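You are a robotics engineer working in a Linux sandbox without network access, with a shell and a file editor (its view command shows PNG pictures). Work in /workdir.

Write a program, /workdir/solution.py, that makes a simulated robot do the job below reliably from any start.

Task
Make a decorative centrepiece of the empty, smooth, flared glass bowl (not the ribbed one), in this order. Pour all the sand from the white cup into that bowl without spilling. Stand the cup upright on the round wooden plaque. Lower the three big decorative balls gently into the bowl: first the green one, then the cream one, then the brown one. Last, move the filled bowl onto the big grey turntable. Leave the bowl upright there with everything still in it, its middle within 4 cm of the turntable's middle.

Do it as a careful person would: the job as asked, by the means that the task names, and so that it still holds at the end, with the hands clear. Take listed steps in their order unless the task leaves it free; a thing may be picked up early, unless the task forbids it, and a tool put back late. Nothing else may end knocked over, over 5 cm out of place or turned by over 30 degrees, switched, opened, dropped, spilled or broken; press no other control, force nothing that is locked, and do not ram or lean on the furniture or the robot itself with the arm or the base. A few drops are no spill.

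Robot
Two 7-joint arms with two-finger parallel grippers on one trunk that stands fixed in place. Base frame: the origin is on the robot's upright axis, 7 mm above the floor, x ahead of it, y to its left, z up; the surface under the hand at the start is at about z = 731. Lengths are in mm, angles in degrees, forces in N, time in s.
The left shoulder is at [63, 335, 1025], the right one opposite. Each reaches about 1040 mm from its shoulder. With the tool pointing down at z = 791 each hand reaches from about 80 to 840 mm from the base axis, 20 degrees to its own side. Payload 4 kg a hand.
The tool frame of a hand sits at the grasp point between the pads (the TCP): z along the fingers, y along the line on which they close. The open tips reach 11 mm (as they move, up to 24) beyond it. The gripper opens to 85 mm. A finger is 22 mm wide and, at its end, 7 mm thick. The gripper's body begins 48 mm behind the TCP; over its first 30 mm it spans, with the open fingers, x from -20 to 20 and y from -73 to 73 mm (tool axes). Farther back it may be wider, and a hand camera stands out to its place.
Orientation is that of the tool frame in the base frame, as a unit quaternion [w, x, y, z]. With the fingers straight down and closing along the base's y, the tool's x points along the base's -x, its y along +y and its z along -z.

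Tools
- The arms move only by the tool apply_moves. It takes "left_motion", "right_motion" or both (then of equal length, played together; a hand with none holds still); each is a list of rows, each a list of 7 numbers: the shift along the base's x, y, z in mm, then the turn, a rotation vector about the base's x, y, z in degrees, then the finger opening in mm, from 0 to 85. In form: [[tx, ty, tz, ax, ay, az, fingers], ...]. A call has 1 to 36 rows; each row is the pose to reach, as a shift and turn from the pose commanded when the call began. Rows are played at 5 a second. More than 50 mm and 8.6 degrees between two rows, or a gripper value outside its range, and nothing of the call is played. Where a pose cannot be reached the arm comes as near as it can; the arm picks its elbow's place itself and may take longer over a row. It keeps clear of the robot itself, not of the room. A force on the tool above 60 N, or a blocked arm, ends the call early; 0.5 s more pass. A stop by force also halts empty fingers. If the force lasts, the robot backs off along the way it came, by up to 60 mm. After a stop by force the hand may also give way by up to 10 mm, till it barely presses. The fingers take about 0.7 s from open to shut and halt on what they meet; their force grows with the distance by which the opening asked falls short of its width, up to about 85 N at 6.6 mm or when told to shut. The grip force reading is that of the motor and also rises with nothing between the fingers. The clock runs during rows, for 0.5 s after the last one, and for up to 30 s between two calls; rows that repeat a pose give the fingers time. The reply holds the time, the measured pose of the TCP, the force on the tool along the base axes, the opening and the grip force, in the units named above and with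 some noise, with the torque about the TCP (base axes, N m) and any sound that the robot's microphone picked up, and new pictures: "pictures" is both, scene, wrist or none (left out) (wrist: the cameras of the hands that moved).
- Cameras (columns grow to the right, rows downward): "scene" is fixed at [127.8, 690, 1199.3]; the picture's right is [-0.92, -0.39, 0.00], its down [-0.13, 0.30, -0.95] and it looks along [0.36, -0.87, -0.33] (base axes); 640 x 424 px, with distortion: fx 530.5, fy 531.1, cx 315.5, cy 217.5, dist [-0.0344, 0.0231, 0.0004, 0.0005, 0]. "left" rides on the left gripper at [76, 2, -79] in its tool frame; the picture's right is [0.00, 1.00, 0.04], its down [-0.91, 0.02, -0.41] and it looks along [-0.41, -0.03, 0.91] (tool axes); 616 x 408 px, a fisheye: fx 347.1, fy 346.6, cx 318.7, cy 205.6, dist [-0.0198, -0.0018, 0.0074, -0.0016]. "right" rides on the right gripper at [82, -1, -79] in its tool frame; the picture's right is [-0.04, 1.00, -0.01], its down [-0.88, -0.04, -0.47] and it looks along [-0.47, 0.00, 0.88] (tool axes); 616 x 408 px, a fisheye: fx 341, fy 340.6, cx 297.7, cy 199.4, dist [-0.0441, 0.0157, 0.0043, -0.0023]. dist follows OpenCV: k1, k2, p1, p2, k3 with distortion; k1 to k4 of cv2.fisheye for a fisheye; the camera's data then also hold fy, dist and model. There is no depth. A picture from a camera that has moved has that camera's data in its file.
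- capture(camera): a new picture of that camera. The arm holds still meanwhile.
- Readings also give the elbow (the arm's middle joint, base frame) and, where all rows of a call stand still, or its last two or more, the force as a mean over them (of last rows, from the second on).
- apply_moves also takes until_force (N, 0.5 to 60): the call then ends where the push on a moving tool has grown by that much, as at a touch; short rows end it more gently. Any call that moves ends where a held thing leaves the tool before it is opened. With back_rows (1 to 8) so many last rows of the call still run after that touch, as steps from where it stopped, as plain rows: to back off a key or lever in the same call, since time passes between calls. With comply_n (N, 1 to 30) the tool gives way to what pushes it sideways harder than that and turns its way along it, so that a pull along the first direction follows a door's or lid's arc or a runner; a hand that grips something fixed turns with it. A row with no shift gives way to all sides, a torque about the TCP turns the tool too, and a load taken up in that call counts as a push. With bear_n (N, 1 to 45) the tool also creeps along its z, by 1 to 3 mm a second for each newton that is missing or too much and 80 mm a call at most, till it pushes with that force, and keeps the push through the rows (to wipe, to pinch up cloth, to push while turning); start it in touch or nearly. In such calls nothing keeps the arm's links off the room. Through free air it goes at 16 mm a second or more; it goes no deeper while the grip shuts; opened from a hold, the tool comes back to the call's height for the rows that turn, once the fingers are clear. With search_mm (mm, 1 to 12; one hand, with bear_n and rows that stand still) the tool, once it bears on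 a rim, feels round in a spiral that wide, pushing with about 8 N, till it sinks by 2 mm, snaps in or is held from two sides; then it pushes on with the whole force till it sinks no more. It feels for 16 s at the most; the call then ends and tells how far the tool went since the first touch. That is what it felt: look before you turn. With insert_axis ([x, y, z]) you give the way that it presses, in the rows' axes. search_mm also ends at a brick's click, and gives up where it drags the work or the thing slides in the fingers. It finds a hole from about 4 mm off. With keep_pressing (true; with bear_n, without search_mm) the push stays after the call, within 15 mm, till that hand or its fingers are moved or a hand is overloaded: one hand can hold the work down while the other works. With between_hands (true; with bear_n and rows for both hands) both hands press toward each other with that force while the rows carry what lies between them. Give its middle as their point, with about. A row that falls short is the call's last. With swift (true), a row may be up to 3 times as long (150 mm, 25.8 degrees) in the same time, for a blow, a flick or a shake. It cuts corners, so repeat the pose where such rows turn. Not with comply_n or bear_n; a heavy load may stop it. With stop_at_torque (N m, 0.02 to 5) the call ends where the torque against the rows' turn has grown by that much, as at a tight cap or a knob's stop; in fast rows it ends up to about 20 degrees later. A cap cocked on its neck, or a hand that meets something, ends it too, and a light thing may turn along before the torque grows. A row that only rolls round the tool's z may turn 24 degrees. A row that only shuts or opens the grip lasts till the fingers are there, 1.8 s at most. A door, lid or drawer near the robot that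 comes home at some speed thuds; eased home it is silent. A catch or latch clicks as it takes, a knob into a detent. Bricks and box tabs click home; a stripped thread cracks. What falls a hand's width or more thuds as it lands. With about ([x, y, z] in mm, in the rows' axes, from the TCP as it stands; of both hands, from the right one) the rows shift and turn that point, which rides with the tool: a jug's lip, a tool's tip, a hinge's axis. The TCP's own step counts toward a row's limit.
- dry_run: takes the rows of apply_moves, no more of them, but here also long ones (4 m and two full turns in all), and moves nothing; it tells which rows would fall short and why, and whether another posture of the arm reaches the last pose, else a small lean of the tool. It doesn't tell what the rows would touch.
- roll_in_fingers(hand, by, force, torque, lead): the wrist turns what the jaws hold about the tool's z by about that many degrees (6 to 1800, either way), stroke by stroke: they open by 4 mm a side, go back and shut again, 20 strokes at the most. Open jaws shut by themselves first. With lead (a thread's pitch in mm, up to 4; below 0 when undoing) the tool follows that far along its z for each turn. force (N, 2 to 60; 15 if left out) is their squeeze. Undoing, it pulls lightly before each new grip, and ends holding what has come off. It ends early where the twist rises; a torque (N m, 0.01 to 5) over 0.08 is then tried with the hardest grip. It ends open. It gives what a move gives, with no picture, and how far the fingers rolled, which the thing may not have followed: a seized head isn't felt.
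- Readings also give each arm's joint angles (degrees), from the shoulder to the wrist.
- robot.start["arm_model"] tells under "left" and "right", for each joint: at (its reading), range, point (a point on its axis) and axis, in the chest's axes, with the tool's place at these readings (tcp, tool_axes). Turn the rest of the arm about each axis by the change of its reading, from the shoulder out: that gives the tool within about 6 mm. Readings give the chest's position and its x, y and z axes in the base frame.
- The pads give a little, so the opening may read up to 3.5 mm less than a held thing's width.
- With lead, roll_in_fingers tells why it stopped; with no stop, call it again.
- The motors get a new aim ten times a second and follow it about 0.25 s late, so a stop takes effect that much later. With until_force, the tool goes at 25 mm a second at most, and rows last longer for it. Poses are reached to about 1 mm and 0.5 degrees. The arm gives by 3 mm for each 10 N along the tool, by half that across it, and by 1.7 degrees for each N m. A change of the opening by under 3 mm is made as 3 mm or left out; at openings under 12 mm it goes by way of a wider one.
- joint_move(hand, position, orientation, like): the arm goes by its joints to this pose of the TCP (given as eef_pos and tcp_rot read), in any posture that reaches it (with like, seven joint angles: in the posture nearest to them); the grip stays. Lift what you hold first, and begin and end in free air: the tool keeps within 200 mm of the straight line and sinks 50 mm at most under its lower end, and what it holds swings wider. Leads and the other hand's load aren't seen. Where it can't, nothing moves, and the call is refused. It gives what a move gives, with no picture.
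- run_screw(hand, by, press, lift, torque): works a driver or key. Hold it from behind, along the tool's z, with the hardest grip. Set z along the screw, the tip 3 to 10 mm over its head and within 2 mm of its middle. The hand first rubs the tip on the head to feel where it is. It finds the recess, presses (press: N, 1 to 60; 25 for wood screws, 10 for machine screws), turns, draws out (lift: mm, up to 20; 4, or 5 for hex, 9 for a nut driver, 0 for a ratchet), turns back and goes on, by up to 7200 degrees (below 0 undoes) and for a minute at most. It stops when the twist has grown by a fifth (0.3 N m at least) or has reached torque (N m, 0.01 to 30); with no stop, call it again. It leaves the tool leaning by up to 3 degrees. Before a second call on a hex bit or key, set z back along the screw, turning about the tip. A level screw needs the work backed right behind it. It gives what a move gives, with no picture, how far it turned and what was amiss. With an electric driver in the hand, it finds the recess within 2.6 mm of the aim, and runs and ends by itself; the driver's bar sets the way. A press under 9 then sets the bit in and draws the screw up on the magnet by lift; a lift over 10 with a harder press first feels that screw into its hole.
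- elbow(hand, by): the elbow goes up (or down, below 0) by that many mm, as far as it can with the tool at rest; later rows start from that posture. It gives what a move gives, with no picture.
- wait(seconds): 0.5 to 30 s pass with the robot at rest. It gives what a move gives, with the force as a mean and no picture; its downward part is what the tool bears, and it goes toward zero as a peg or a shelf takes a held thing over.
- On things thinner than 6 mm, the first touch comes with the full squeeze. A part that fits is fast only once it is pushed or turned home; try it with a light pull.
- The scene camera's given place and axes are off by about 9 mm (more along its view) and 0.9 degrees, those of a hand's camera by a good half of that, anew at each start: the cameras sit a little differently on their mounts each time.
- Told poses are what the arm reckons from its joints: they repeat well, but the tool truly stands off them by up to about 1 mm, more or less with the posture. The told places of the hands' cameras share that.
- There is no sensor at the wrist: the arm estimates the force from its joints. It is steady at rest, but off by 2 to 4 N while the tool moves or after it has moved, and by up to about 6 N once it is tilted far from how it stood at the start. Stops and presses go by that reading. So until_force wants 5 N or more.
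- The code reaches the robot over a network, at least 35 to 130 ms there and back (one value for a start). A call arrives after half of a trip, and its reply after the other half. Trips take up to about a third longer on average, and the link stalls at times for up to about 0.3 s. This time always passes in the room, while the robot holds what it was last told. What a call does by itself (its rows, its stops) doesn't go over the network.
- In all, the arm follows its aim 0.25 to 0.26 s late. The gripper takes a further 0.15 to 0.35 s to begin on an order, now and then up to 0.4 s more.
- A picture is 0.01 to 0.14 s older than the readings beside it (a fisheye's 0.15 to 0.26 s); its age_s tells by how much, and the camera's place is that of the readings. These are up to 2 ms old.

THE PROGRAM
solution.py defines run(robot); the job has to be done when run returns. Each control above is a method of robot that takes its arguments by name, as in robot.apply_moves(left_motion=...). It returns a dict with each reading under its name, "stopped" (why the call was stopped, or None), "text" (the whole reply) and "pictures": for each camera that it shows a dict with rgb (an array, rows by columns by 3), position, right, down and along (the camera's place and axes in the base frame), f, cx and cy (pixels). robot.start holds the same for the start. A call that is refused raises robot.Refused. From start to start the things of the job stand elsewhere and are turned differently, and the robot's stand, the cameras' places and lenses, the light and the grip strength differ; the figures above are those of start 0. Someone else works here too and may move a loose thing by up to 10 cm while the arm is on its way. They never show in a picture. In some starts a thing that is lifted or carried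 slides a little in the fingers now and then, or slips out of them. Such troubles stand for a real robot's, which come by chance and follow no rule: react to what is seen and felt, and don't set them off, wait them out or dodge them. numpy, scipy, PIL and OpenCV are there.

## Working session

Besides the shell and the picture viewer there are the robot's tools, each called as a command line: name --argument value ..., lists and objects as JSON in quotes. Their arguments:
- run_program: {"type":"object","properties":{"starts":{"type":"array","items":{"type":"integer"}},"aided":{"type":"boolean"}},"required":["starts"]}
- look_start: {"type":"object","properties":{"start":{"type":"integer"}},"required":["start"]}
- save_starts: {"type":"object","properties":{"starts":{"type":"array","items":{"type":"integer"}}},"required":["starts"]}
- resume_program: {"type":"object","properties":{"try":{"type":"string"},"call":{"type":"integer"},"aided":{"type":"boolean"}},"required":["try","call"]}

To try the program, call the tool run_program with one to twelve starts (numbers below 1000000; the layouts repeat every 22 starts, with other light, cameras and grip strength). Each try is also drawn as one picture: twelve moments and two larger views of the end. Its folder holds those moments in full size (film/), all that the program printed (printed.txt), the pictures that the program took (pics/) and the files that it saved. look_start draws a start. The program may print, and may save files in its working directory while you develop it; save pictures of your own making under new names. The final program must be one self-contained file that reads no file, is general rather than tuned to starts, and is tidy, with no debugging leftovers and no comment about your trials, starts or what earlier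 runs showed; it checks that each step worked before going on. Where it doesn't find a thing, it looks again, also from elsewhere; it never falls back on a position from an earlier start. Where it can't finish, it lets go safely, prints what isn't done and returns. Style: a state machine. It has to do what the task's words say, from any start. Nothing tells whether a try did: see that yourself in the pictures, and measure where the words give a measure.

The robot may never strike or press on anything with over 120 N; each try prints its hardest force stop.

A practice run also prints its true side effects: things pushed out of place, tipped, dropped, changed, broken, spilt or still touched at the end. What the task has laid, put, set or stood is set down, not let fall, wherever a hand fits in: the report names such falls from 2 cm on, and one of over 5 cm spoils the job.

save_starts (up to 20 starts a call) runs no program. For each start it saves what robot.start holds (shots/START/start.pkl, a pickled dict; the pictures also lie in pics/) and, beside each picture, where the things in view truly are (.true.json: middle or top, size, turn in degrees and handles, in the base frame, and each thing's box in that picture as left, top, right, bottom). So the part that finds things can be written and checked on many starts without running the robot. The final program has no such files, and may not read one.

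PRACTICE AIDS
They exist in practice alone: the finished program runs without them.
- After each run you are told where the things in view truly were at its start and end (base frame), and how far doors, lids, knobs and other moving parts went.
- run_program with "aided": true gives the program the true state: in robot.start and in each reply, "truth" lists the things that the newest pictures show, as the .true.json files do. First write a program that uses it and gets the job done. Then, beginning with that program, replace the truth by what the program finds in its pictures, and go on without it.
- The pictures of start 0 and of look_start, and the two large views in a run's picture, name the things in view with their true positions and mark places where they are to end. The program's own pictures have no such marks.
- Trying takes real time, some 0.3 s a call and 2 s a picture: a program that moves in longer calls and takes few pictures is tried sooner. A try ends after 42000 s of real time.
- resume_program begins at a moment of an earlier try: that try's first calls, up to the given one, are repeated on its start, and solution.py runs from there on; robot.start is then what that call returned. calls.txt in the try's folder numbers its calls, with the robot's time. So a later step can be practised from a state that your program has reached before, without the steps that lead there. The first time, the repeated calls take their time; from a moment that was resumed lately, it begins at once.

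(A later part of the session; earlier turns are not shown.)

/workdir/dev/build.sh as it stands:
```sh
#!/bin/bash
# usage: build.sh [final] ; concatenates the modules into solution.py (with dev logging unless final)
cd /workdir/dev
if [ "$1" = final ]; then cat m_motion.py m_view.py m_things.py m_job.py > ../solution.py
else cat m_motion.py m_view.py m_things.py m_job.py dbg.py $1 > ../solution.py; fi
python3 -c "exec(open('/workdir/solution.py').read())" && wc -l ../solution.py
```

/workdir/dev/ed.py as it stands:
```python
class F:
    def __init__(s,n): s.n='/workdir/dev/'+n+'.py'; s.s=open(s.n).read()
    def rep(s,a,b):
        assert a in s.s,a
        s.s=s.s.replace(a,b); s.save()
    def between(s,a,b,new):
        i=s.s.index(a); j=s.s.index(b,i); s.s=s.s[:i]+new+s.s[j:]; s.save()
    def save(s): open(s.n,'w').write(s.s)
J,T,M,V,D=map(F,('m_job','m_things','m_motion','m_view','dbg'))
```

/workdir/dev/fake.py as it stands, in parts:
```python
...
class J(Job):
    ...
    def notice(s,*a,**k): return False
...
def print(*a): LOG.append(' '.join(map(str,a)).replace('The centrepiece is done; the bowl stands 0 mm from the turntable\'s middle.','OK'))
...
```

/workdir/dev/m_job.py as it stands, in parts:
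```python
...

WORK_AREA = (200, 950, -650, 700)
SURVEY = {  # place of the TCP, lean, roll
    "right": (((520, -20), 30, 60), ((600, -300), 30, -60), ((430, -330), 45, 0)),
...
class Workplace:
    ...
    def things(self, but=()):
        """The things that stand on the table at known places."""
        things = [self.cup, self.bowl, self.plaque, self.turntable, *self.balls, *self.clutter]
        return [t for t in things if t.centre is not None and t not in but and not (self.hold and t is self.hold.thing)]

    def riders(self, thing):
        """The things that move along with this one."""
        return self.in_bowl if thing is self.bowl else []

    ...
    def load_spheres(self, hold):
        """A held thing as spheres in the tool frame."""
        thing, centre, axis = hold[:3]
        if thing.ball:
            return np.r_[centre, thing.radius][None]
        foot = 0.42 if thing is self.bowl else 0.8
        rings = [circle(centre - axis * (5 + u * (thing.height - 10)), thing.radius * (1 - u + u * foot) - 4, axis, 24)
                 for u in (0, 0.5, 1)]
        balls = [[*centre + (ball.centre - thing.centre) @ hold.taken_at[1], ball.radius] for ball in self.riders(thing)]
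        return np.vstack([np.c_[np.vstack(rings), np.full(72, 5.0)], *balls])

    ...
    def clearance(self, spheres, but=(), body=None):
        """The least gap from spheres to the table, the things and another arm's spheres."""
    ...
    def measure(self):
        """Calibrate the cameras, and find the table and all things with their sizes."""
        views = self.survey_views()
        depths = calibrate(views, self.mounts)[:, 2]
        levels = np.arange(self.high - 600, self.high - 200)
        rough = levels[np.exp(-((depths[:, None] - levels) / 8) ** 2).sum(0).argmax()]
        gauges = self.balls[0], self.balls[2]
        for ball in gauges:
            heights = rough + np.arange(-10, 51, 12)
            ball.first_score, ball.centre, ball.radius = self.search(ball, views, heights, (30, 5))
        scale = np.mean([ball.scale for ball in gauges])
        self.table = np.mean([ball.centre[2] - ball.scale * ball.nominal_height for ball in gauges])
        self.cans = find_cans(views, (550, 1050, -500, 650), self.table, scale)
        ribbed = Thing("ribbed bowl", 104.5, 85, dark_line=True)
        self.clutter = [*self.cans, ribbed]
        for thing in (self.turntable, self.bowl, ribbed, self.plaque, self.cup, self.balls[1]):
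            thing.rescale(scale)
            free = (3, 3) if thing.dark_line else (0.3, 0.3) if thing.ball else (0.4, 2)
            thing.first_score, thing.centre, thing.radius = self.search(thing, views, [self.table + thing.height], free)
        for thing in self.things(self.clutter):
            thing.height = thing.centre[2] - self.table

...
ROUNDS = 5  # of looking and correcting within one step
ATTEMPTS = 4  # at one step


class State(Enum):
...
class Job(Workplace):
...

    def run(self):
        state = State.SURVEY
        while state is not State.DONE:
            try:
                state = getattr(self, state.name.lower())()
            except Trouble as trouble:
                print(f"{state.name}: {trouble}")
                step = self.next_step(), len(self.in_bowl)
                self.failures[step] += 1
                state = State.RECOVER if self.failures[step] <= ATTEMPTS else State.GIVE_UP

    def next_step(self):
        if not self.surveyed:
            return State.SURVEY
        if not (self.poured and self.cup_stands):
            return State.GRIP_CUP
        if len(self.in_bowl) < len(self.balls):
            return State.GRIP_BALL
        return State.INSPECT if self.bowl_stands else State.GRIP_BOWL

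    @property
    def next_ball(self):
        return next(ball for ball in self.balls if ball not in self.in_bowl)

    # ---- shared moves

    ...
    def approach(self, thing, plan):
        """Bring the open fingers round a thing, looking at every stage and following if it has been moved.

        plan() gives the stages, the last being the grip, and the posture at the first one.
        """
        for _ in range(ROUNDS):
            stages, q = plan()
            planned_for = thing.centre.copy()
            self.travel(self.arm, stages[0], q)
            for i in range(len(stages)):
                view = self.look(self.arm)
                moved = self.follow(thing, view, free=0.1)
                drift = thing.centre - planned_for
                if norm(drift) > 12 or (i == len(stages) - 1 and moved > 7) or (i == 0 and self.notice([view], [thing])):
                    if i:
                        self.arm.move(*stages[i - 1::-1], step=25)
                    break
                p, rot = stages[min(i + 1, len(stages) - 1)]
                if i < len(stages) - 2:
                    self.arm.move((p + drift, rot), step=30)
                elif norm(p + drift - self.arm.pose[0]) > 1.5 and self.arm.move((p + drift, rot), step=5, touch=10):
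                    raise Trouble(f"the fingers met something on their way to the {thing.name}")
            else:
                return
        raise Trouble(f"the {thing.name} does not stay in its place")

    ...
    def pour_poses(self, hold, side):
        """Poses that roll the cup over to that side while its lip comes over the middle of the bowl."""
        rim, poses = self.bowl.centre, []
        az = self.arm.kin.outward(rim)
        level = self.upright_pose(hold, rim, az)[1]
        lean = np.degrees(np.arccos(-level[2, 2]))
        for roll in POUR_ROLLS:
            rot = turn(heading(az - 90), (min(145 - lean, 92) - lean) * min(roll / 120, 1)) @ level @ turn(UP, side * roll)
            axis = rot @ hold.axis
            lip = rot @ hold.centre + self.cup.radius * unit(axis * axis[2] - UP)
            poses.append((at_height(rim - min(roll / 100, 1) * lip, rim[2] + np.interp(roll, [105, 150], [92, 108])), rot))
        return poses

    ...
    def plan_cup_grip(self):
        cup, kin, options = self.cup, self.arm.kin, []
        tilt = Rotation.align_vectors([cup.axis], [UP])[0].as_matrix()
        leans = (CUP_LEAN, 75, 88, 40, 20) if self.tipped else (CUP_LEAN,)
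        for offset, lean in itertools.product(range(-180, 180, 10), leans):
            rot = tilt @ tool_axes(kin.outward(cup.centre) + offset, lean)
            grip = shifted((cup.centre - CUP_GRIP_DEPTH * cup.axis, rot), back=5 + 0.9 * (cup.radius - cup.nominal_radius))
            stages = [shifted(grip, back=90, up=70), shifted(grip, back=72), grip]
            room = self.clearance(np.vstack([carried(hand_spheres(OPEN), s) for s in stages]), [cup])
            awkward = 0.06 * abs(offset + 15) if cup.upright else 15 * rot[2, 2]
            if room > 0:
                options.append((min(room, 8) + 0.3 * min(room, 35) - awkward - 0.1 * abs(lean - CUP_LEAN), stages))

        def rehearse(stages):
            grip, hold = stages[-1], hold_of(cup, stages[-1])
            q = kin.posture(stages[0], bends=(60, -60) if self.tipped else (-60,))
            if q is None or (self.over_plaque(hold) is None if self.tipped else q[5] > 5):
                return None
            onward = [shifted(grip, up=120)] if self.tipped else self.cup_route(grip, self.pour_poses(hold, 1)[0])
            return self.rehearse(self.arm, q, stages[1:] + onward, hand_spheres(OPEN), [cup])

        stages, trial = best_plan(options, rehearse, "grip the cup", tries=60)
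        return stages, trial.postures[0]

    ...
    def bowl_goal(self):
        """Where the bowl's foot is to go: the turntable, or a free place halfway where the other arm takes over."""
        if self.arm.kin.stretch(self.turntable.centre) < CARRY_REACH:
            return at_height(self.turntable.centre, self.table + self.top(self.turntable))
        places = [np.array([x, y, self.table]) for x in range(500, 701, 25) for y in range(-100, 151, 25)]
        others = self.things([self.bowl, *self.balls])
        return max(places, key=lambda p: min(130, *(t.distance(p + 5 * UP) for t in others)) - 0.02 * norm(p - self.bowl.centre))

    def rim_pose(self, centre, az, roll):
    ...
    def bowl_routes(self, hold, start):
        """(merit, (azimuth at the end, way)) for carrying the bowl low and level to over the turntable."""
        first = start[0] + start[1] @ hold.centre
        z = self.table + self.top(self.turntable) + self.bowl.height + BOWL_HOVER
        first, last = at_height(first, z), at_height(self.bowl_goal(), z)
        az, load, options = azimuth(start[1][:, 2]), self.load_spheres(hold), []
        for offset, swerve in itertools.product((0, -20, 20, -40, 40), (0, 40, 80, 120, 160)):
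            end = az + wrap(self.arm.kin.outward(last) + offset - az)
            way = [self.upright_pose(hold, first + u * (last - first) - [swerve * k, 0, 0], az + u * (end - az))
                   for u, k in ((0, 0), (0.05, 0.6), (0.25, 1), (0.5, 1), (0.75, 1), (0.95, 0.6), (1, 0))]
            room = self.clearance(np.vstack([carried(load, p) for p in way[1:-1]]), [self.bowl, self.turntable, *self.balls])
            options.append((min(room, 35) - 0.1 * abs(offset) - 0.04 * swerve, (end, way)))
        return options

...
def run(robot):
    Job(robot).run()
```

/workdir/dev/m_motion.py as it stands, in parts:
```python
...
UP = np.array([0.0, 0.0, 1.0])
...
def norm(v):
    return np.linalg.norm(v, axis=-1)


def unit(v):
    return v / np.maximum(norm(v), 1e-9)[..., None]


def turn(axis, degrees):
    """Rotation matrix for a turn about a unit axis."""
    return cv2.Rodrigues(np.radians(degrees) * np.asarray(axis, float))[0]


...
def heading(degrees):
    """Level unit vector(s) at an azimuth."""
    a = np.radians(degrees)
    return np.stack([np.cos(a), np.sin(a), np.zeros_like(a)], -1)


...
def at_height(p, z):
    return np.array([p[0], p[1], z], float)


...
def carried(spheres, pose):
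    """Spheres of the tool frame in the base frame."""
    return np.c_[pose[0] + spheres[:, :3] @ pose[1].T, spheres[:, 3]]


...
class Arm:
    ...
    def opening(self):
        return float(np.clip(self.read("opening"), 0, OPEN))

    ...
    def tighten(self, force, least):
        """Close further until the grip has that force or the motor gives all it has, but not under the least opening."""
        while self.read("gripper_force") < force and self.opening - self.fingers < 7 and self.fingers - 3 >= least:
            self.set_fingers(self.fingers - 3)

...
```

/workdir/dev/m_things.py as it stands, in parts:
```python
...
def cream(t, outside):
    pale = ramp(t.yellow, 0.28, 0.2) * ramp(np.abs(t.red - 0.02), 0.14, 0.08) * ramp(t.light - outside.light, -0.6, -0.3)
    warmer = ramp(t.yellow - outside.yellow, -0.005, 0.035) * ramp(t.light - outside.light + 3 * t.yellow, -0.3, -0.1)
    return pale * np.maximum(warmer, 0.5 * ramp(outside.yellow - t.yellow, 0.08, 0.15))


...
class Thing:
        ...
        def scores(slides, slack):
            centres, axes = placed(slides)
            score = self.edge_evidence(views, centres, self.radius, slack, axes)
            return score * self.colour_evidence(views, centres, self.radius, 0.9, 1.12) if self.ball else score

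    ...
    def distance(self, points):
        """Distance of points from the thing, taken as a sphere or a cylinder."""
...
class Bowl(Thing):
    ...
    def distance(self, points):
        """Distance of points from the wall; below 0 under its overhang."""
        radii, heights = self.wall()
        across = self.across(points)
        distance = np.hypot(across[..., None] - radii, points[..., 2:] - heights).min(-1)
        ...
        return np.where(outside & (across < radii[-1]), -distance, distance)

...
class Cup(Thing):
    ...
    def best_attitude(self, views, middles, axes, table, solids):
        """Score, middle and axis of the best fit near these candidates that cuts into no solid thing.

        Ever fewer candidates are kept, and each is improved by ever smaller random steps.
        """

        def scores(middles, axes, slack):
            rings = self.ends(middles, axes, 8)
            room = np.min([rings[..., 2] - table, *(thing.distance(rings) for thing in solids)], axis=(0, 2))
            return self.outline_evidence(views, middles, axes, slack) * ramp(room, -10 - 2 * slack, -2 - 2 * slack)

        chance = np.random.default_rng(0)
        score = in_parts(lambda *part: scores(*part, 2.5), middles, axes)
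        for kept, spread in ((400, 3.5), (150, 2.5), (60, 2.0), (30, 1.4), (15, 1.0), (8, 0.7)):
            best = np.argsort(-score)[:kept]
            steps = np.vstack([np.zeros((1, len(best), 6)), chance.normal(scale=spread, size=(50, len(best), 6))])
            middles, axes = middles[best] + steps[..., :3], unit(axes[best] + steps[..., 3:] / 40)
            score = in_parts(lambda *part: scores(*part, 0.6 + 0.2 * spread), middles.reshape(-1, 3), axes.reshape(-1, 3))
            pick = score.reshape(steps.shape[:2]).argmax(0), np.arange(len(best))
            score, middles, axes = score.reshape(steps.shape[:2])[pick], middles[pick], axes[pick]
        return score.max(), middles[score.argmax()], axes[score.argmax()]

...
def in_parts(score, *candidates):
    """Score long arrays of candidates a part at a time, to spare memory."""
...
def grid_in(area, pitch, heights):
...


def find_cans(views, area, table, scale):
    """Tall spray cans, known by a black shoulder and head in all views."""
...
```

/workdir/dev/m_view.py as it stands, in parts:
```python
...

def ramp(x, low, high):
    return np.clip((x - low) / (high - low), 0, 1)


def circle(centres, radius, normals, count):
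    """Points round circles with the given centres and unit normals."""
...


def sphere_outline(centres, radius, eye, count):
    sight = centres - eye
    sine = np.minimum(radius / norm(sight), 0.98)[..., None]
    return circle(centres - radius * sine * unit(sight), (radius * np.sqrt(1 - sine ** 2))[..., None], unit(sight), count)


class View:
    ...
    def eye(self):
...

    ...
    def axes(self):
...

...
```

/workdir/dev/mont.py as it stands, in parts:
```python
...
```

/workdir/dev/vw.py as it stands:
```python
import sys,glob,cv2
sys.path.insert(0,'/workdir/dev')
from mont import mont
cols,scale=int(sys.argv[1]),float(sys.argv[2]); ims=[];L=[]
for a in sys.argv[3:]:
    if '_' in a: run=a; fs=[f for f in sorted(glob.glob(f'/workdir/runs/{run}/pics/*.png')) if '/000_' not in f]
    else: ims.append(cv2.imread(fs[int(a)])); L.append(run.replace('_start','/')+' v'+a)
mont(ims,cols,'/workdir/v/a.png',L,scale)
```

```bash
cd /workdir/dev; cat > e5.py <<'E'
from ed import *
J.rep('''        balls = [[*centre + (ball.centre - thing.centre) @ hold.taken_at[1], ball.radius] for ball in self.riders(thing)]
''','''        balls = [np.r_[centre + (ball.centre - thing.centre) @ hold.taken_at[1], ball.radius]
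                 for ball in self.riders(thing)]
''')
J.rep('''                if norm(drift) > 12 or (i == len(stages) - 1 and moved > 7) or (i == 0 and self.notice([view], [thing])):
''','''                off_plan = norm(drift) > 12 or (i == len(stages) - 1 and moved > 7)
                if off_plan or (i == 0 and self.notice([view], [thing])):
''')
J.rep('''            rot = turn(heading(az - 90), (min(145 - lean, 92) - lean) * min(roll / 120, 1)) @ level @ turn(UP, side * roll)
''','''            pitch = (min(145 - lean, 92) - lean) * min(roll / 120, 1)
            rot = turn(heading(az - 90), pitch) @ level @ turn(UP, side * roll)
''')
J.rep('''            poses.append((at_height(rim - min(roll / 100, 1) * lip, rim[2] + np.interp(roll, [105, 150], [92, 108])), rot))
''','''            z = rim[2] + np.interp(roll, [105, 150], [92, 108])
            poses.append((at_height(rim - min(roll / 100, 1) * lip, z), rot))
''')
J.rep('''        for offset, lean in itertools.product(range(-180, 180, 10), leans):
''','''        short_of_axis = 5 + 0.9 * (cup.radius - cup.nominal_radius)
        for offset, lean in itertools.product(range(-180, 180, 10), leans):
''')
J.rep('back=5 + 0.9 * (cup.radius - cup.nominal_radius))','back=short_of_axis)')
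J.rep('''        places = [np.array([x, y, self.table]) for x in range(500, 701, 25) for y in range(-100, 151, 25)]
        others = self.things([self.bowl, *self.balls])
        return max(places, key=lambda p: min(130, *(t.distance(p + 5 * UP) for t in others)) - 0.02 * norm(p - self.bowl.centre))
''','''        places = grid_in(SHARED_AREA, 25.0, [self.table])
        room = np.min([thing.distance(places + 5 * UP) for thing in self.things([self.bowl, *self.balls])], axis=0)
        return places[np.argmax(np.minimum(room, 130) - 0.02 * norm(places - self.bowl.centre))]
''')
J.rep('''            room = self.clearance(np.vstack([carried(load, p) for p in way[1:-1]]), [self.bowl, self.turntable, *self.balls])
''','''            swept = np.vstack([carried(load, p) for p in way[1:-1]])
            room = self.clearance(swept, [self.bowl, self.turntable, *self.balls])
''')
J.rep('''WORK_AREA = (200, 950, -650, 700)
''','''WORK_AREA = (200, 950, -650, 700)  # x from, x to, y from, y to
FAR_AREA = (550, 1050, -500, 650)  # where tall things may stand in the arms' way
SHARED_AREA = (500, 701, -100, 151)  # within easy reach of both arms
''')
J.rep('find_cans(views, (550, 1050, -500, 650),','find_cans(views, FAR_AREA,')
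M.rep('"""Close further until the grip has that force or the motor gives all it has, but not under the least opening."""','"""Close until the grip has that force or the motor gives all it has, but not under the least opening."""')
T.rep('''    pale = ramp(t.yellow, 0.28, 0.2) * ramp(np.abs(t.red - 0.02), 0.14, 0.08) * ramp(t.light - outside.light, -0.6, -0.3)
    warmer = ramp(t.yellow - outside.yellow, -0.005, 0.035) * ramp(t.light - outside.light + 3 * t.yellow, -0.3, -0.1)
''','''    lighter = t.light - outside.light
    pale = ramp(t.yellow, 0.28, 0.2) * ramp(np.abs(t.red - 0.02), 0.14, 0.08) * ramp(lighter, -0.6, -0.3)
    warmer = ramp(t.yellow - outside.yellow, -0.005, 0.035) * ramp(lighter + 3 * t.yellow, -0.3, -0.1)
''')
T.rep('''            score = in_parts(lambda *part: scores(*part, 0.6 + 0.2 * spread), middles.reshape(-1, 3), axes.reshape(-1, 3))
''','''            flat = middles.reshape(-1, 3), axes.reshape(-1, 3)
            score = in_parts(lambda *part: scores(*part, 0.6 + 0.2 * spread), *flat)
''')
V.rep('''    return circle(centres - radius * sine * unit(sight), (radius * np.sqrt(1 - sine ** 2))[..., None], unit(sight), count)
''','''    cosine = np.sqrt(1 - sine ** 2)[..., None]
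    return circle(centres - radius * sine * unit(sight), radius * cosine, unit(sight), count)
''')
V.rep('''def sphere_outline(centres, radius, eye, count):
''','''def sphere_outline(centres, radius, eye, count):
    """Points round the outlines of spheres as seen from the eye."""
''')
V.rep('''def ramp(x, low, high):
''','''def ramp(x, low, high):
    """0 up to low, rising to 1 at high; with low above high it falls."""
''')
J.between('''    def run(self):
''','''    def next_step(''','''    def run(self):
        handlers = {
            State.SURVEY: self.survey,
            State.GRIP_CUP: self.grip_cup,
            State.POUR: self.pour,
            State.STAND_CUP: self.stand_cup,
            State.GRIP_BALL: self.grip_ball,
            State.LOWER_BALL: self.lower_ball,
            State.GRIP_BOWL: self.grip_bowl,
            State.SET_BOWL: self.set_bowl,
            State.INSPECT: self.inspect,
            State.RECOVER: self.recover,
            State.GIVE_UP: self.give_up,
        }
        state = State.SURVEY
        while state is not State.DONE:
            try:
                state = handlers[state]()
            except FAULTS as trouble:
                print(f"{state.name}: {trouble}")
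                step = self.next_step(), len(self.in_bowl)
                self.failures[step] += 1
                state = State.RECOVER if self.failures[step] <= ATTEMPTS else State.GIVE_UP

''')
J.rep('''    def next_step(self):
''','''    def next_step(self):
        """The state that begins the first step not yet done."""
''')
J.rep('''ATTEMPTS = 4  # at one step
''','''ATTEMPTS = 4  # at one step
FAULTS = (Trouble, ValueError, cv2.error)  # the last two where pictures give a fit nothing to work on
''')
J.rep('''            except Trouble as trouble:
                print(f"While letting go''','''            except FAULTS as trouble:
                print(f"While letting go''')
E
python e5.py; awk 'length>120{print FILENAME":"FNR": "$0}' m_*.py; ./build.sh; python fake.py 0 'range(22)' 0 q 2>&1 | tail -8 | cut -c1-200; grep -n "#" m_*.py | cut -c1-150 | grep -v "# ----"
```

```text
2032 ../solution.py
m_job.py:5:WORK_AREA = (200, 950, -650, 700)  # x from, x to, y from, y to
m_job.py:6:FAR_AREA = (550, 1050, -500, 650)  # where tall things may stand in the arms' way
m_job.py:7:SHARED_AREA = (500, 701, -100, 151)  # within easy reach of both arms
m_job.py:8:SURVEY = {  # place of the TCP, lean, roll
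m_job.py:14:SEEN = 0.25  # the least score of a thing that counts as seen
m_job.py:15:SURE = 0.4  # a score that needs no second look
m_job.py:16:CERTAIN = 0.65  # a score that holds even where the thing may be any way up
m_job.py:19:Hold = namedtuple("Hold", "thing centre axis taken_at")  # centre and axis in the tool frame
m_job.py:411:CUP_LEAN = 60.0  # of the fingers from straight down, round the cup
m_job.py:412:CUP_GRIP_DEPTH = 25.0  # of the pads under the cup's rim
m_job.py:413:RIM_LEAN = 39.5  # of the bowl's wall under its rim
m_job.py:414:RIM_GRIP_DEPTH = 11.0  # of the TCP down the bowl's wall
m_job.py:416:CUP_HOVER = 18.0  # of the cup over the plaque, for the last look
m_job.py:417:BOWL_HOVER = 34.0  # of the carried bowl over the turntable
m_job.py:418:CARRY_REACH = 880.0  # from the shoulder; farther out an arm sags under the filled bowl
m_job.py:420:STAND_OFFSETS = range(-120, 121, 15)  # of the fingers from the arm's own plane, at the plaque
m_job.py:421:ROUNDS = 5  # of looking and correcting within one step
m_job.py:422:ATTEMPTS = 4  # at one step
m_job.py:423:FAULTS = (Trouble, ValueError, cv2.error)  # the last two where pictures give a fit nothing to work on
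m_things.py:5:# Each colour test takes the tones inside and outside an outline and gives 0 to 1.
m_view.py:5:Tone = namedtuple("Tone", "light red yellow")  # logarithmic, against the white of the table
```

```bash
cd /workdir/dev; python fake.py 0 '[2,20]' 0 2>&1 | tail -3 | cut -c1-200; ./build.sh final; grep -n "open(\|pickle\|truth\|DEV" ../solution.py; cp m_*.py ../bak/
```

```text
2 gc:12/47 p:12/20 sco:26/27 ggb:43/20 lgb:36/27 gcb:46/53 lcb:52/32 gbb:47/32 lbb:30/36 gb:5/61 cb:10/22 cb:10/48 Wturn446 OK | mm 9 calls 104 looks 68 4s
20 gc:14/54 p:14/24 sco:24/27 ggb:55/33 lgb:43/29 gcb:39/53 lcb:39/26 gbb:35/53 lbb:34/37 Wflar446 gb:5/61 cb:10/22 cb:10/48 OK | mm 9 calls 105 looks 68 4s
1946 ../solution.py
```

run_program --starts '[1012,1013,1014,1015,1016,1017,1018,1019]'

```text
start 1012: the program ran to its end; ended at 485 s after 252 calls; force stops 0; side effects: none; picture: runs/036_start1012/film.png
truly, at the start (base frame, mm): sand cup middle [356.0, 110.0, 773.0], turned -59.0 degrees; flared bowl middle [702.0, 85.0, 777.0], turned -89.0 degrees; round wooden plaque middle [468.0, -310.0, 737.0], turned 144.0 degrees; decorative ball middle [499.0, 85.0, 764.0], turned -19.0 degrees; decorative ball middle [397.0, -9.0, 764.0], turned -86.0 degrees; decorative ball middle [438.0, -167.0, 764.0], turned -60.0 degrees; turntable top [699.0, -238.0, 757.0], turned -89.0 degrees
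truly, at the end (base frame, mm): sand cup middle [469.0, -310.0, 784.0], turned -20.0 degrees; flared bowl middle [699.0, -236.0, 803.0], turned -112.0 degrees; round wooden plaque middle [468.0, -310.0, 737.0], turned 144.0 degrees; decorative ball middle [692.0, -254.0, 805.0], turned -27.0 degrees; decorative ball middle [713.0, -202.0, 841.0], turned -142.0 degrees; decorative ball middle [737.0, -262.0, 852.0], turned -36.0 degrees; turntable top [699.0, -238.0, 757.0], turned -92.0 degrees
truly, parts that move: black can trigger turns from 0 (shut) to 17 (open) degrees: -0 at the start, -0 to -0 on the way, -0 at the end; turntable plate turns from 0 (shut) to 360 (open) degrees: 0 at the start, -3.1 to 0 on the way, -3.1 at the end; outlet switch turns from -14 (shut) to 14 (open) degrees: 14 at the start, 14 to 14 on the way, 14 at the end; loaded glue stick slides from 0 (shut) to 97 (open) mm: 29.2 at the start, 29.2 to 29.2 on the way, 29.2 at the end; wire stand turns from 0 (shut) to 60 (open) degrees: 0 at the start, 0 to 0 on the way, 0 at the end; glue gun trigger turns from 0 (shut) to 18 (open) degrees: -0 at the start, -0 to -0 on the way, -0 at the end; gold can trigger turns from 0 (shut) to 17 (open) degrees: -0 at the start, -0 to -0 on the way, -0 at the end
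The centrepiece is done; the bowl stands 0 mm from the turntable's middle.

start 1013: the program ran to its end; ended at 452 s after 243 calls; force stops 0; side effects: none; picture: runs/036_start1013/film.png
truly, at the start (base frame, mm): sand cup middle [521.0, 453.0, 832.0], turned -45.0 degrees; flared bowl middle [798.0, 64.0, 836.0], turned -93.0 degrees; round wooden plaque middle [502.0, -293.0, 794.0], turned -35.0 degrees; decorative ball middle [552.0, 124.0, 823.0], turned -155.0 degrees; decorative ball middle [483.0, -4.0, 823.0], turned -79.0 degrees; decorative ball middle [505.0, -136.0, 823.0], turned -93.0 degrees; turntable top [768.0, -276.0, 815.0], turned -93.0 degrees
truly, at the end (base frame, mm): sand cup middle [503.0, -292.0, 844.0], turned -58.0 degrees; flared bowl middle [771.0, -278.0, 863.0], turned -118.0 degrees; round wooden plaque middle [502.0, -293.0, 794.0], turned -35.0 degrees; decorative ball middle [761.0, -293.0, 863.0], turned 170.0 degrees; decorative ball middle [788.0, -243.0, 903.0], turned -144.0 degrees; decorative ball middle [806.0, -309.0, 914.0], turned -95.0 degrees; turntable top [768.0, -276.0, 815.0], turned -98.0 degrees
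truly, parts that move: turntable plate turns from 0 (shut) to 360 (open) degrees: 0 at the start, -5.3 to 0 on the way, -5.3 at the end; outlet switch turns from -14 (shut) to 14 (open) degrees: 14 at the start, 14 to 14 on the way, 14 at the end; black can trigger turns from 0 (shut) to 17 (open) degrees: -0 at the start, -0 to -0 on the way, -0 at the end; loaded glue stick slides from 0 (shut) to 103 (open) mm: 30.8 at the start, 30.8 to 30.8 on the way, 30.8 at the end; wire stand turns from 0 (shut) to 60 (open) degrees: -0 at the start, -0 to -0 on the way, -0 at the end; glue gun trigger turns from 0 (shut) to 18 (open) degrees: -0 at the start, -0 to -0 on the way, -0 at the end
The centrepiece is done; the bowl stands 5 mm from the turntable's middle.

start 1014: the program ran to its end; ended at 504 s after 250 calls; force stops 0; side effects: none; picture: runs/036_start1014/film.png
truly, at the start (base frame, mm): sand cup middle [425.0, 90.0, 788.0], turned 12.0 degrees; flared bowl middle [675.0, -70.0, 792.0], turned 178.0 degrees; round wooden plaque middle [495.0, -464.0, 752.0], turned -25.0 degrees; decorative ball middle [549.0, 77.0, 779.0], turned -20.0 degrees; decorative ball middle [459.0, -91.0, 779.0], turned -79.0 degrees; decorative ball middle [498.0, -245.0, 779.0], turned -5.0 degrees; turntable top [716.0, -337.0, 772.0], turned -94.0 degrees; black can trigger middle [790.0, -190.0, 941.0], turned to -0.0 degrees (shut 0.0, open 17.0)
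truly, at the end (base frame, mm): sand cup middle [495.0, -464.0, 799.0], turned 35.0 degrees; flared bowl middle [717.0, -337.0, 818.0], turned 155.0 degrees; round wooden plaque middle [495.0, -464.0, 752.0], turned -25.0 degrees; decorative ball middle [704.0, -350.0, 819.0], turned -52.0 degrees; decorative ball middle [742.0, -309.0, 855.0], turned -147.0 degrees; decorative ball middle [742.0, -374.0, 867.0], turned -5.0 degrees; turntable top [716.0, -337.0, 772.0], turned -100.0 degrees
truly, parts that move: black can trigger turns from 0 (shut) to 17 (open) degrees: -0 at the start, -0 to -0 on the way, -0 at the end; turntable plate turns from 0 (shut) to 360 (open) degrees: 0 at the start, -5.8 to 0 on the way, -5.8 at the end; loaded glue stick slides from 0 (shut) to 97 (open) mm: 29.2 at the start, 29.2 to 29.2 on the way, 29.2 at the end; wire stand turns from 0 (shut) to 60 (open) degrees: -0 at the start, -0 to -0 on the way, -0 at the end; glue gun trigger turns from 0 (shut) to 18 (open) degrees: -0 at the start, -0 to -0 on the way, -0 at the end; outlet switch turns from -14 (shut) to 14 (open) degrees: 14 at the start, 14 to 14 on the way, 14 at the end
The centrepiece is done; the bowl stands 1 mm from the turntable's middle.

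start 1015: the program ran to its end; ended at 451 s after 243 calls; force stops 0; side effects: none; picture: runs/036_start1015/film.png
truly, at the start (base frame, mm): sand cup middle [290.0, 545.0, 852.0], turned -24.0 degrees; flared bowl middle [724.0, 153.0, 857.0], turned -84.0 degrees; round wooden plaque middle [429.0, -296.0, 814.0], turned -10.0 degrees; decorative ball middle [539.0, 233.0, 843.0], turned 111.0 degrees; decorative ball middle [416.0, 81.0, 843.0], turned -75.0 degrees; decorative ball middle [557.0, -143.0, 843.0], turned 161.0 degrees; turntable top [749.0, -197.0, 836.0], turned -84.0 degrees
truly, at the end (base frame, mm): sand cup middle [430.0, -297.0, 865.0], turned -48.0 degrees; flared bowl middle [748.0, -196.0, 885.0], turned -107.0 degrees; round wooden plaque middle [429.0, -296.0, 814.0], turned -10.0 degrees; decorative ball middle [742.0, -214.0, 885.0], turned 79.0 degrees; decorative ball middle [759.0, -158.0, 926.0], turned -144.0 degrees; decorative ball middle [790.0, -221.0, 938.0], turned 166.0 degrees; turntable top [748.0, -197.0, 836.0], turned -76.0 degrees
truly, parts that move: turntable plate turns from 0 (shut) to 360 (open) degrees: 0 at the start, 0 to 7.9 on the way, 7.9 at the end; outlet switch turns from -14 (shut) to 14 (open) degrees: 14 at the start, 14 to 14 on the way, 14 at the end; black can trigger turns from 0 (shut) to 17 (open) degrees: -0 at the start, -0 to -0 on the way, -0 at the end; loaded glue stick slides from 0 (shut) to 106 (open) mm: 31.7 at the start, 31.7 to 31.7 on the way, 31.7 at the end; wire stand turns from 0 (shut) to 60 (open) degrees: 0.3 at the start, 0.3 to 0.3 on the way, 0.3 at the end; glue gun trigger turns from 0 (shut) to 18 (open) degrees: -0 at the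 start, -0 to -0 on the way, -0 at the end; gold can trigger turns from 0 (shut) to 17 (open) degrees: -0 at the start, -0 to -0 on the way, -0 at the end
The centrepiece is done; the bowl stands 0 mm from the turntable's middle.

start 1016: the program ran to its end; ended at 467 s after 254 calls; force stops 0; side effects: none; picture: runs/036_start1016/film.png
truly, at the start (base frame, mm): sand cup middle [423.0, 418.0, 845.0], turned -151.0 degrees; flared bowl middle [730.0, 113.0, 850.0], turned -86.0 degrees; round wooden plaque middle [404.0, -362.0, 807.0], turned -117.0 degrees; decorative ball middle [526.0, 156.0, 836.0], turned -10.0 degrees; decorative ball middle [421.0, 115.0, 836.0], turned 153.0 degrees; decorative ball middle [501.0, -176.0, 836.0], turned 38.0 degrees; turntable top [740.0, -237.0, 828.0], turned -86.0 degrees
truly, at the end (base frame, mm): sand cup middle [405.0, -362.0, 858.0], turned -168.0 degrees; flared bowl middle [742.0, -237.0, 878.0], turned -111.0 degrees; round wooden plaque middle [404.0, -362.0, 807.0], turned -117.0 degrees; decorative ball middle [733.0, -255.0, 880.0], turned -13.0 degrees; decorative ball middle [753.0, -199.0, 919.0], turned 84.0 degrees; decorative ball middle [783.0, -263.0, 931.0], turned 48.0 degrees; turntable top [740.0, -237.0, 828.0], turned -91.0 degrees
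truly, parts that move: turntable plate turns from 0 (shut) to 360 (open) degrees: 0 at the start, -5.3 to 0 on the way, -5.2 at the end; outlet switch turns from -14 (shut) to 14 (open) degrees: 14 at the start, 14 to 14 on the way, 14 at the end; black can trigger turns from 0 (shut) to 17 (open) degrees: -0 at the start, -0 to -0 on the way, -0 at the end; loaded glue stick slides from 0 (shut) to 105 (open) mm: 31.6 at the start, 31.6 to 31.6 on the way, 31.6 at the end; wire stand turns from 0 (shut) to 60 (open) degrees: -0 at the start, -0 to -0 on the way, -0 at the end; glue gun trigger turns from 0 (shut) to 18 (open) degrees: -0 at the start, -0 to -0 on the way, -0 at the end
The centrepiece is done; the bowl stands 2 mm from the turntable's middle.

start 1017: the program ran to its end; ended at 470 s after 254 calls; force stops 0; side effects: none; picture: runs/036_start1017/film.png
truly, at the start (base frame, mm): sand cup middle [410.0, 395.0, 830.0], turned -67.0 degrees; flared bowl middle [685.0, 126.0, 835.0], turned -104.0 degrees; round wooden plaque middle [545.0, -314.0, 792.0], turned -118.0 degrees; decorative ball middle [497.0, 216.0, 821.0], turned 143.0 degrees; decorative ball middle [461.0, 48.0, 821.0], turned -151.0 degrees; decorative ball middle [494.0, -128.0, 821.0], turned -73.0 degrees; turntable top [774.0, -163.0, 814.0], turned -86.0 degrees
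truly, at the end (base frame, mm): sand cup middle [545.0, -314.0, 843.0], turned -76.0 degrees; flared bowl middle [791.0, -173.0, 862.0], turned -121.0 degrees; round wooden plaque middle [545.0, -314.0, 792.0], turned -118.0 degrees; decorative ball middle [793.0, -193.0, 864.0], turned 121.0 degrees; decorative ball middle [799.0, -135.0, 903.0], turned -139.0 degrees; turntable top [788.0, -173.0, 814.0], turned -105.0 degrees
truly, parts that move: black can trigger turns from 0 (shut) to 17 (open) degrees: -0 at the start, -0 to -0 on the way, -0 at the end; turntable plate turns from 0 (shut) to 360 (open) degrees: 0 at the start, -19.9 to 0 on the way, -19.6 at the end; outlet switch turns from -14 (shut) to 14 (open) degrees: 14 at the start, 14 to 14 on the way, 14 at the end; loaded glue stick slides from 0 (shut) to 103 (open) mm: 31 at the start, 31 to 31 on the way, 31 at the end; wire stand turns from 0 (shut) to 60 (open) degrees: -0 at the start, -0 to -0 on the way, -0 at the end; glue gun trigger turns from 0 (shut) to 18 (open) degrees: -0 at the start, -0 to -0 on the way, -0 at the end
The centrepiece is done; the bowl stands 3 mm from the turntable's middle.

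start 1018: the program ran to its end; ended at 481 s after 245 calls; force stops 0; side effects: none; picture: runs/036_start1018/film.png
truly, at the start (base frame, mm): sand cup middle [518.0, 501.0, 769.0], turned 25.0 degrees; flared bowl middle [734.0, 116.0, 774.0], turned -85.0 degrees; round wooden plaque middle [467.0, -302.0, 734.0], turned -56.0 degrees; decorative ball middle [536.0, 150.0, 761.0], turned -135.0 degrees; decorative ball middle [419.0, 91.0, 761.0], turned -24.0 degrees; decorative ball middle [490.0, -146.0, 761.0], turned 174.0 degrees; turntable top [752.0, -203.0, 754.0], turned -85.0 degrees
truly, at the end (base frame, mm): sand cup middle [467.0, -302.0, 781.0], turned -3.0 degrees; flared bowl middle [752.0, -203.0, 799.0], turned -108.0 degrees; round wooden plaque middle [468.0, -302.0, 734.0], turned -56.0 degrees; decorative ball middle [745.0, -220.0, 801.0], turned -144.0 degrees; decorative ball middle [763.0, -168.0, 837.0], turned -91.0 degrees; decorative ball middle [790.0, -227.0, 848.0], turned -175.0 degrees; turntable top [752.0, -203.0, 754.0], turned -80.0 degrees
truly, parts that move: turntable plate turns from 0 (shut) to 360 (open) degrees: -0 at the start, -0 to 5.1 on the way, 5.1 at the end; outlet switch turns from -14 (shut) to 14 (open) degrees: 14 at the start, 14 to 14 on the way, 14 at the end; black can trigger turns from 0 (shut) to 17 (open) degrees: -0 at the start, -0 to -0 on the way, -0 at the end; loaded glue stick slides from 0 (shut) to 96 (open) mm: 28.9 at the start, 28.9 to 28.9 on the way, 28.9 at the end; wire stand turns from 0 (shut) to 60 (open) degrees: -0 at the start, -0 to -0 on the way, -0 at the end; glue gun trigger turns from 0 (shut) to 18 (open) degrees: -0 at the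 start, -0 to -0 on the way, -0 at the end; gold can trigger turns from 0 (shut) to 17 (open) degrees: -0 at the start, -0 to -0 on the way, -0 at the end
The centrepiece is done; the bowl stands 0 mm from the turntable's middle.

start 1019: the program ran to its end; ended at 472 s after 247 calls; force stops 0; side effects: none; picture: runs/036_start1019/film.png
truly, at the start (base frame, mm): sand cup middle [379.0, 264.0, 844.0], turned 154.0 degrees; flared bowl middle [736.0, 161.0, 849.0], turned -88.0 degrees; round wooden plaque middle [494.0, -374.0, 805.0], turned -28.0 degrees; decorative ball middle [540.0, 267.0, 835.0], turned 109.0 degrees; decorative ball middle [371.0, 146.0, 835.0], turned 126.0 degrees; decorative ball middle [442.0, -99.0, 835.0], turned 60.0 degrees; turntable top [737.0, -190.0, 827.0], turned -88.0 degrees
truly, at the end (base frame, mm): sand cup middle [493.0, -375.0, 857.0], turned 177.0 degrees; flared bowl middle [738.0, -187.0, 877.0], turned -111.0 degrees; round wooden plaque middle [494.0, -375.0, 805.0], turned -28.0 degrees; decorative ball middle [735.0, -207.0, 880.0], turned 90.0 degrees; decorative ball middle [739.0, -147.0, 918.0], turned 62.0 degrees; decorative ball middle [785.0, -200.0, 931.0], turned 96.0 degrees; turntable top [737.0, -190.0, 827.0], turned -84.0 degrees
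truly, parts that move: turntable plate turns from 0 (shut) to 360 (open) degrees: 0 at the start, 0 to 3.8 on the way, 3.8 at the end; outlet switch turns from -14 (shut) to 14 (open) degrees: 14 at the start, 14 to 14 on the way, 14 at the end; black can trigger turns from 0 (shut) to 17 (open) degrees: -0 at the start, -0 to -0 on the way, -0 at the end; loaded glue stick slides from 0 (shut) to 106 (open) mm: 31.7 at the start, 31.7 to 31.7 on the way, 31.7 at the end; wire stand turns from 0 (shut) to 60 (open) degrees: 0.3 at the start, 0.3 to 0.3 on the way, 0.3 at the end; glue gun trigger turns from 0 (shut) to 18 (open) degrees: -0 at the start, -0 to -0 on the way, -0 at the end
The centrepiece is done; the bowl stands 3 mm from the turntable's middle.
```

```bash
cd /workdir; ls runs/036_start1017/pics/*.png | wc -l; ls runs/036_start1017; tail -48 runs/036_start1017/calls.txt | awk '{printf "%s %s %s; ",$1,$2,$4}'; n=$(ls runs/036_start1017/pics/*.png | grep -v /000_ | wc -l); python dev/vw.py 4 0.62 036_start1017 $(seq $((n-14)) $((n-3)))
```

```text
74
calls.txt
film
film.png
pics
printed.txt
solution.py
207 382.9 apply_moves; 208 384.9 apply_moves; 209 388.0 apply_moves; 210 389.0 wait; 211 389.1 capture; 212 390.2 wait; 213 390.2 capture; 214 393.1 apply_moves; 215 399.4 apply_moves; 216 401.7 joint_move; 217 402.8 wait; 218 402.9 capture; 219 407.8 joint_move; 220 408.5 apply_moves; 221 409.7 apply_moves; 222 414.4 joint_move; 223 415.4 wait; 224 415.5 capture; 225 416.5 apply_moves; 226 417.5 wait; 227 417.6 capture; 228 418.8 wait; 229 418.8 capture; 230 421.1 apply_moves; 231 422.1 wait; 232 422.2 capture; 233 423.3 wait; 234 423.4 capture; 235 426.3 apply_moves; 236 429.3 apply_moves; 237 431.8 apply_moves; 238 433.6 apply_moves; 239 436.5 apply_moves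; 240 441.1 joint_move; 241 443.1 apply_moves; 242 447.0 joint_move; 243 448.1 wait; 244 448.1 capture; 245 451.5 joint_move; 246 452.6 wait; 247 452.6 capture; 248 458.5 joint_move; 249 459.5 wait; 250 459.6 capture; 251 464.9 joint_move; 252 466.0 wait; 253 466.0 capture; 254 470.1 joint_move; 
```

View /workdir/v/a.png

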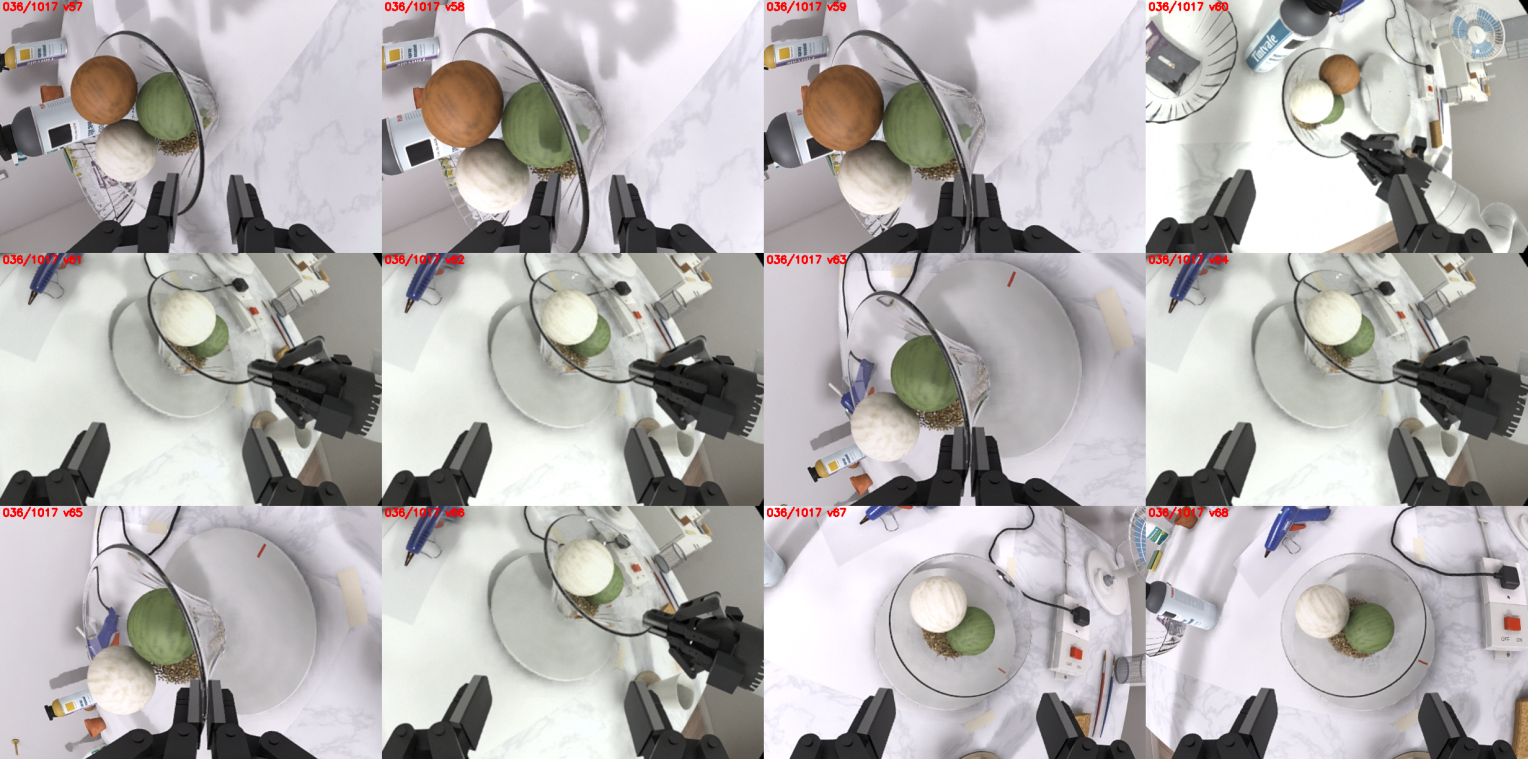

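```bash
cd /workdir; ls runs/036_start1017/film; python - <<'E'
import cv2
im=cv2.imread('/workdir/runs/036_start1017/film.png'); print(im.shape); h=im.shape[0]
cv2.imwrite('/workdir/v/a.png',im[int(h*0.42):])
E
```

```text
00_0s.png
01_27s.png
02_51s.png
03_91s.png
04_114s.png
05_153s.png
06_181s.png
07_232s.png
08_275s.png
09_326s.png
10_409s.png
11_470s.png
(1000, 1280, 3)
```

View /workdir/v/a.png

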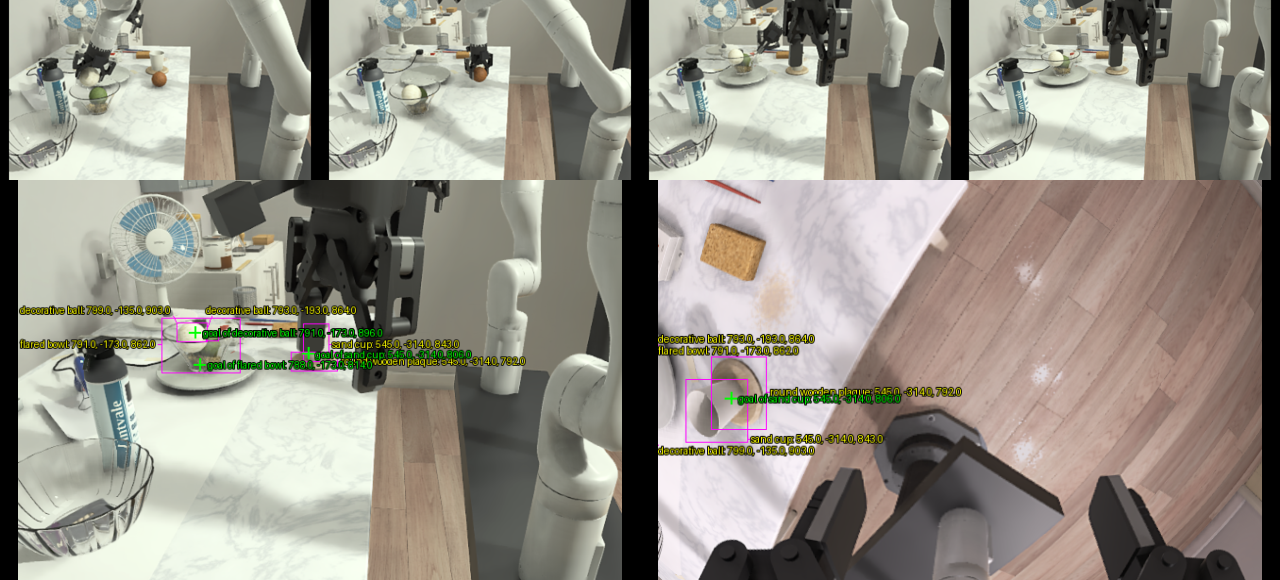

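```bash
cd /workdir; cat > solution.py <<'E'
import numpy as np
def show(r):
    print(r['clock'], r['right_eef_pos'], r['right_ft_force'], r['right_opening'], r['right_gripper_force'], [l for l in r.get('text','').split('\n') if not l.startswith(('left','right','chest','clock','taken','stops so far'))])
    for t in r.get('truth') or []:
        if t['name'] in ('flared bowl','decorative ball','turntable'): print('  ',t['name'],t.get('centre',t.get('top')),t.get('tilt'),t.get('foot_top_z'))
def run(robot):
    show(robot.start)
    show(robot.capture(camera='scene'))
E
```

```text
(no output)
```

resume_program --try "036_start1017" --call 215 --aided true

```text
start 1017: the program crashed; ended at 399 s after 1 calls; force stops 0; side effects: flared bowl is still touched; picture: runs/037_start1017/film.png
truly, at the start (base frame, mm): sand cup middle [410.0, 395.0, 830.0], turned -67.0 degrees; flared bowl middle [685.0, 126.0, 835.0], turned -104.0 degrees; round wooden plaque middle [545.0, -314.0, 792.0], turned -118.0 degrees; decorative ball middle [497.0, 216.0, 821.0], turned 143.0 degrees; decorative ball middle [461.0, 48.0, 821.0], turned -151.0 degrees; decorative ball middle [494.0, -128.0, 821.0], turned -73.0 degrees; turntable top [774.0, -163.0, 814.0], turned -86.0 degrees
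truly, at the end (base frame, mm): sand cup middle [545.0, -314.0, 843.0], turned -76.0 degrees; flared bowl middle [777.0, -154.0, 880.0], turned -122.0 degrees; round wooden plaque middle [545.0, -314.0, 792.0], turned -118.0 degrees; decorative ball middle [778.0, -173.0, 880.0], turned 118.0 degrees; decorative ball middle [803.0, -122.0, 921.0], turned -141.0 degrees; decorative ball middle [1248.0, 519.0, 817.0], turned -120.0 degrees; turntable plate middle [788.0, -173.0, 809.0], turned to -15.1 degrees (shut 0.0, open 360.0); painting turntable middle [788.0, -173.0, 795.0], turned -86.0 degrees; black can trigger middle [790.0, 253.0, 994.0], turned to -0.0 degrees (shut 0.0, open 17.0); black spray paint can middle [783.0, 222.0, 904.0], turned -103.0 degrees; outlet switch middle [840.0, -437.0, 826.0], turned to 14.0 degrees (shut -14.0, open 14.0); ribbed bowl middle [741.0, 398.0, 832.0], turned -86.0 degrees; glue gun plug middle [921.0, -430.0, 829.0], turned -86.0 degrees; bag of wooden balls middle [747.0, 420.0, 804.0], its own corners [[682.0, 372.0, 801.0], [750.0, 340.0, 796.0], [808.0, 456.0, 830.0], [739.0, 489.0, 833.0]], 86% lying open; sanding block middle [664.0, -526.0, 802.0], turned 12.0 degrees; loaded glue stick middle [1025.0, -13.0, 881.0], slid to 31.0 (shut 0.0, open 103.0)
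truly, parts that move: black can trigger turns from 0 (shut) to 17 (open) degrees: -0 at the start, -0 to -0 on the way, -0 at the end; turntable plate turns from 0 (shut) to 360 (open) degrees: 0 at the start, -15.1 to 0 on the way, -15.1 at the end; outlet switch turns from -14 (shut) to 14 (open) degrees: 14 at the start, 14 to 14 on the way, 14 at the end; loaded glue stick slides from 0 (shut) to 103 (open) mm: 31 at the start, 31 to 31 on the way, 31 at the end; wire stand turns from 0 (shut) to 60 (open) degrees: -0 at the start, -0 to -0 on the way, -0 at the end; glue gun trigger turns from 0 (shut) to 18 (open) degrees: -0 at the start, -0 to -0 on the way, -0 at the end
399.4 [687.8, -184.1, 940.0] [3.4, -1.3, -7.0] 4.9 72.3 []
   flared bowl [776.0, -154.0, 879.0] 5 [822.0, 937.0]
   decorative ball [778.0, -173.0, 880.0] 27 [832.0, 929.0]
   decorative ball [800.0, -120.0, 920.0] 28 [869.0, 972.0]
   decorative ball [1248.0, 519.0, 817.0] 4 [779.0, 855.0]
   turntable [788.0, -173.0, 814.0] None None
Traceback (most recent call last):
  File "solution.py", line 8, in run
    show(robot.capture(camera='scene'))
    ~~~~^^^^^^^^^^^^^^^^^^^^^^^^^^^^^^^
  File "solution.py", line 3, in show
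    print(r['clock'], r['right_eef_pos'], r['right_ft_force'], r['right_opening'], r['right_gripper_force'], [l for l in r.get('text','').split('\n') if not l.startswith(('left','right','chest','clock','taken','stops so far'))])
          ~^^^^^^^^^
KeyError: 'clock'
```

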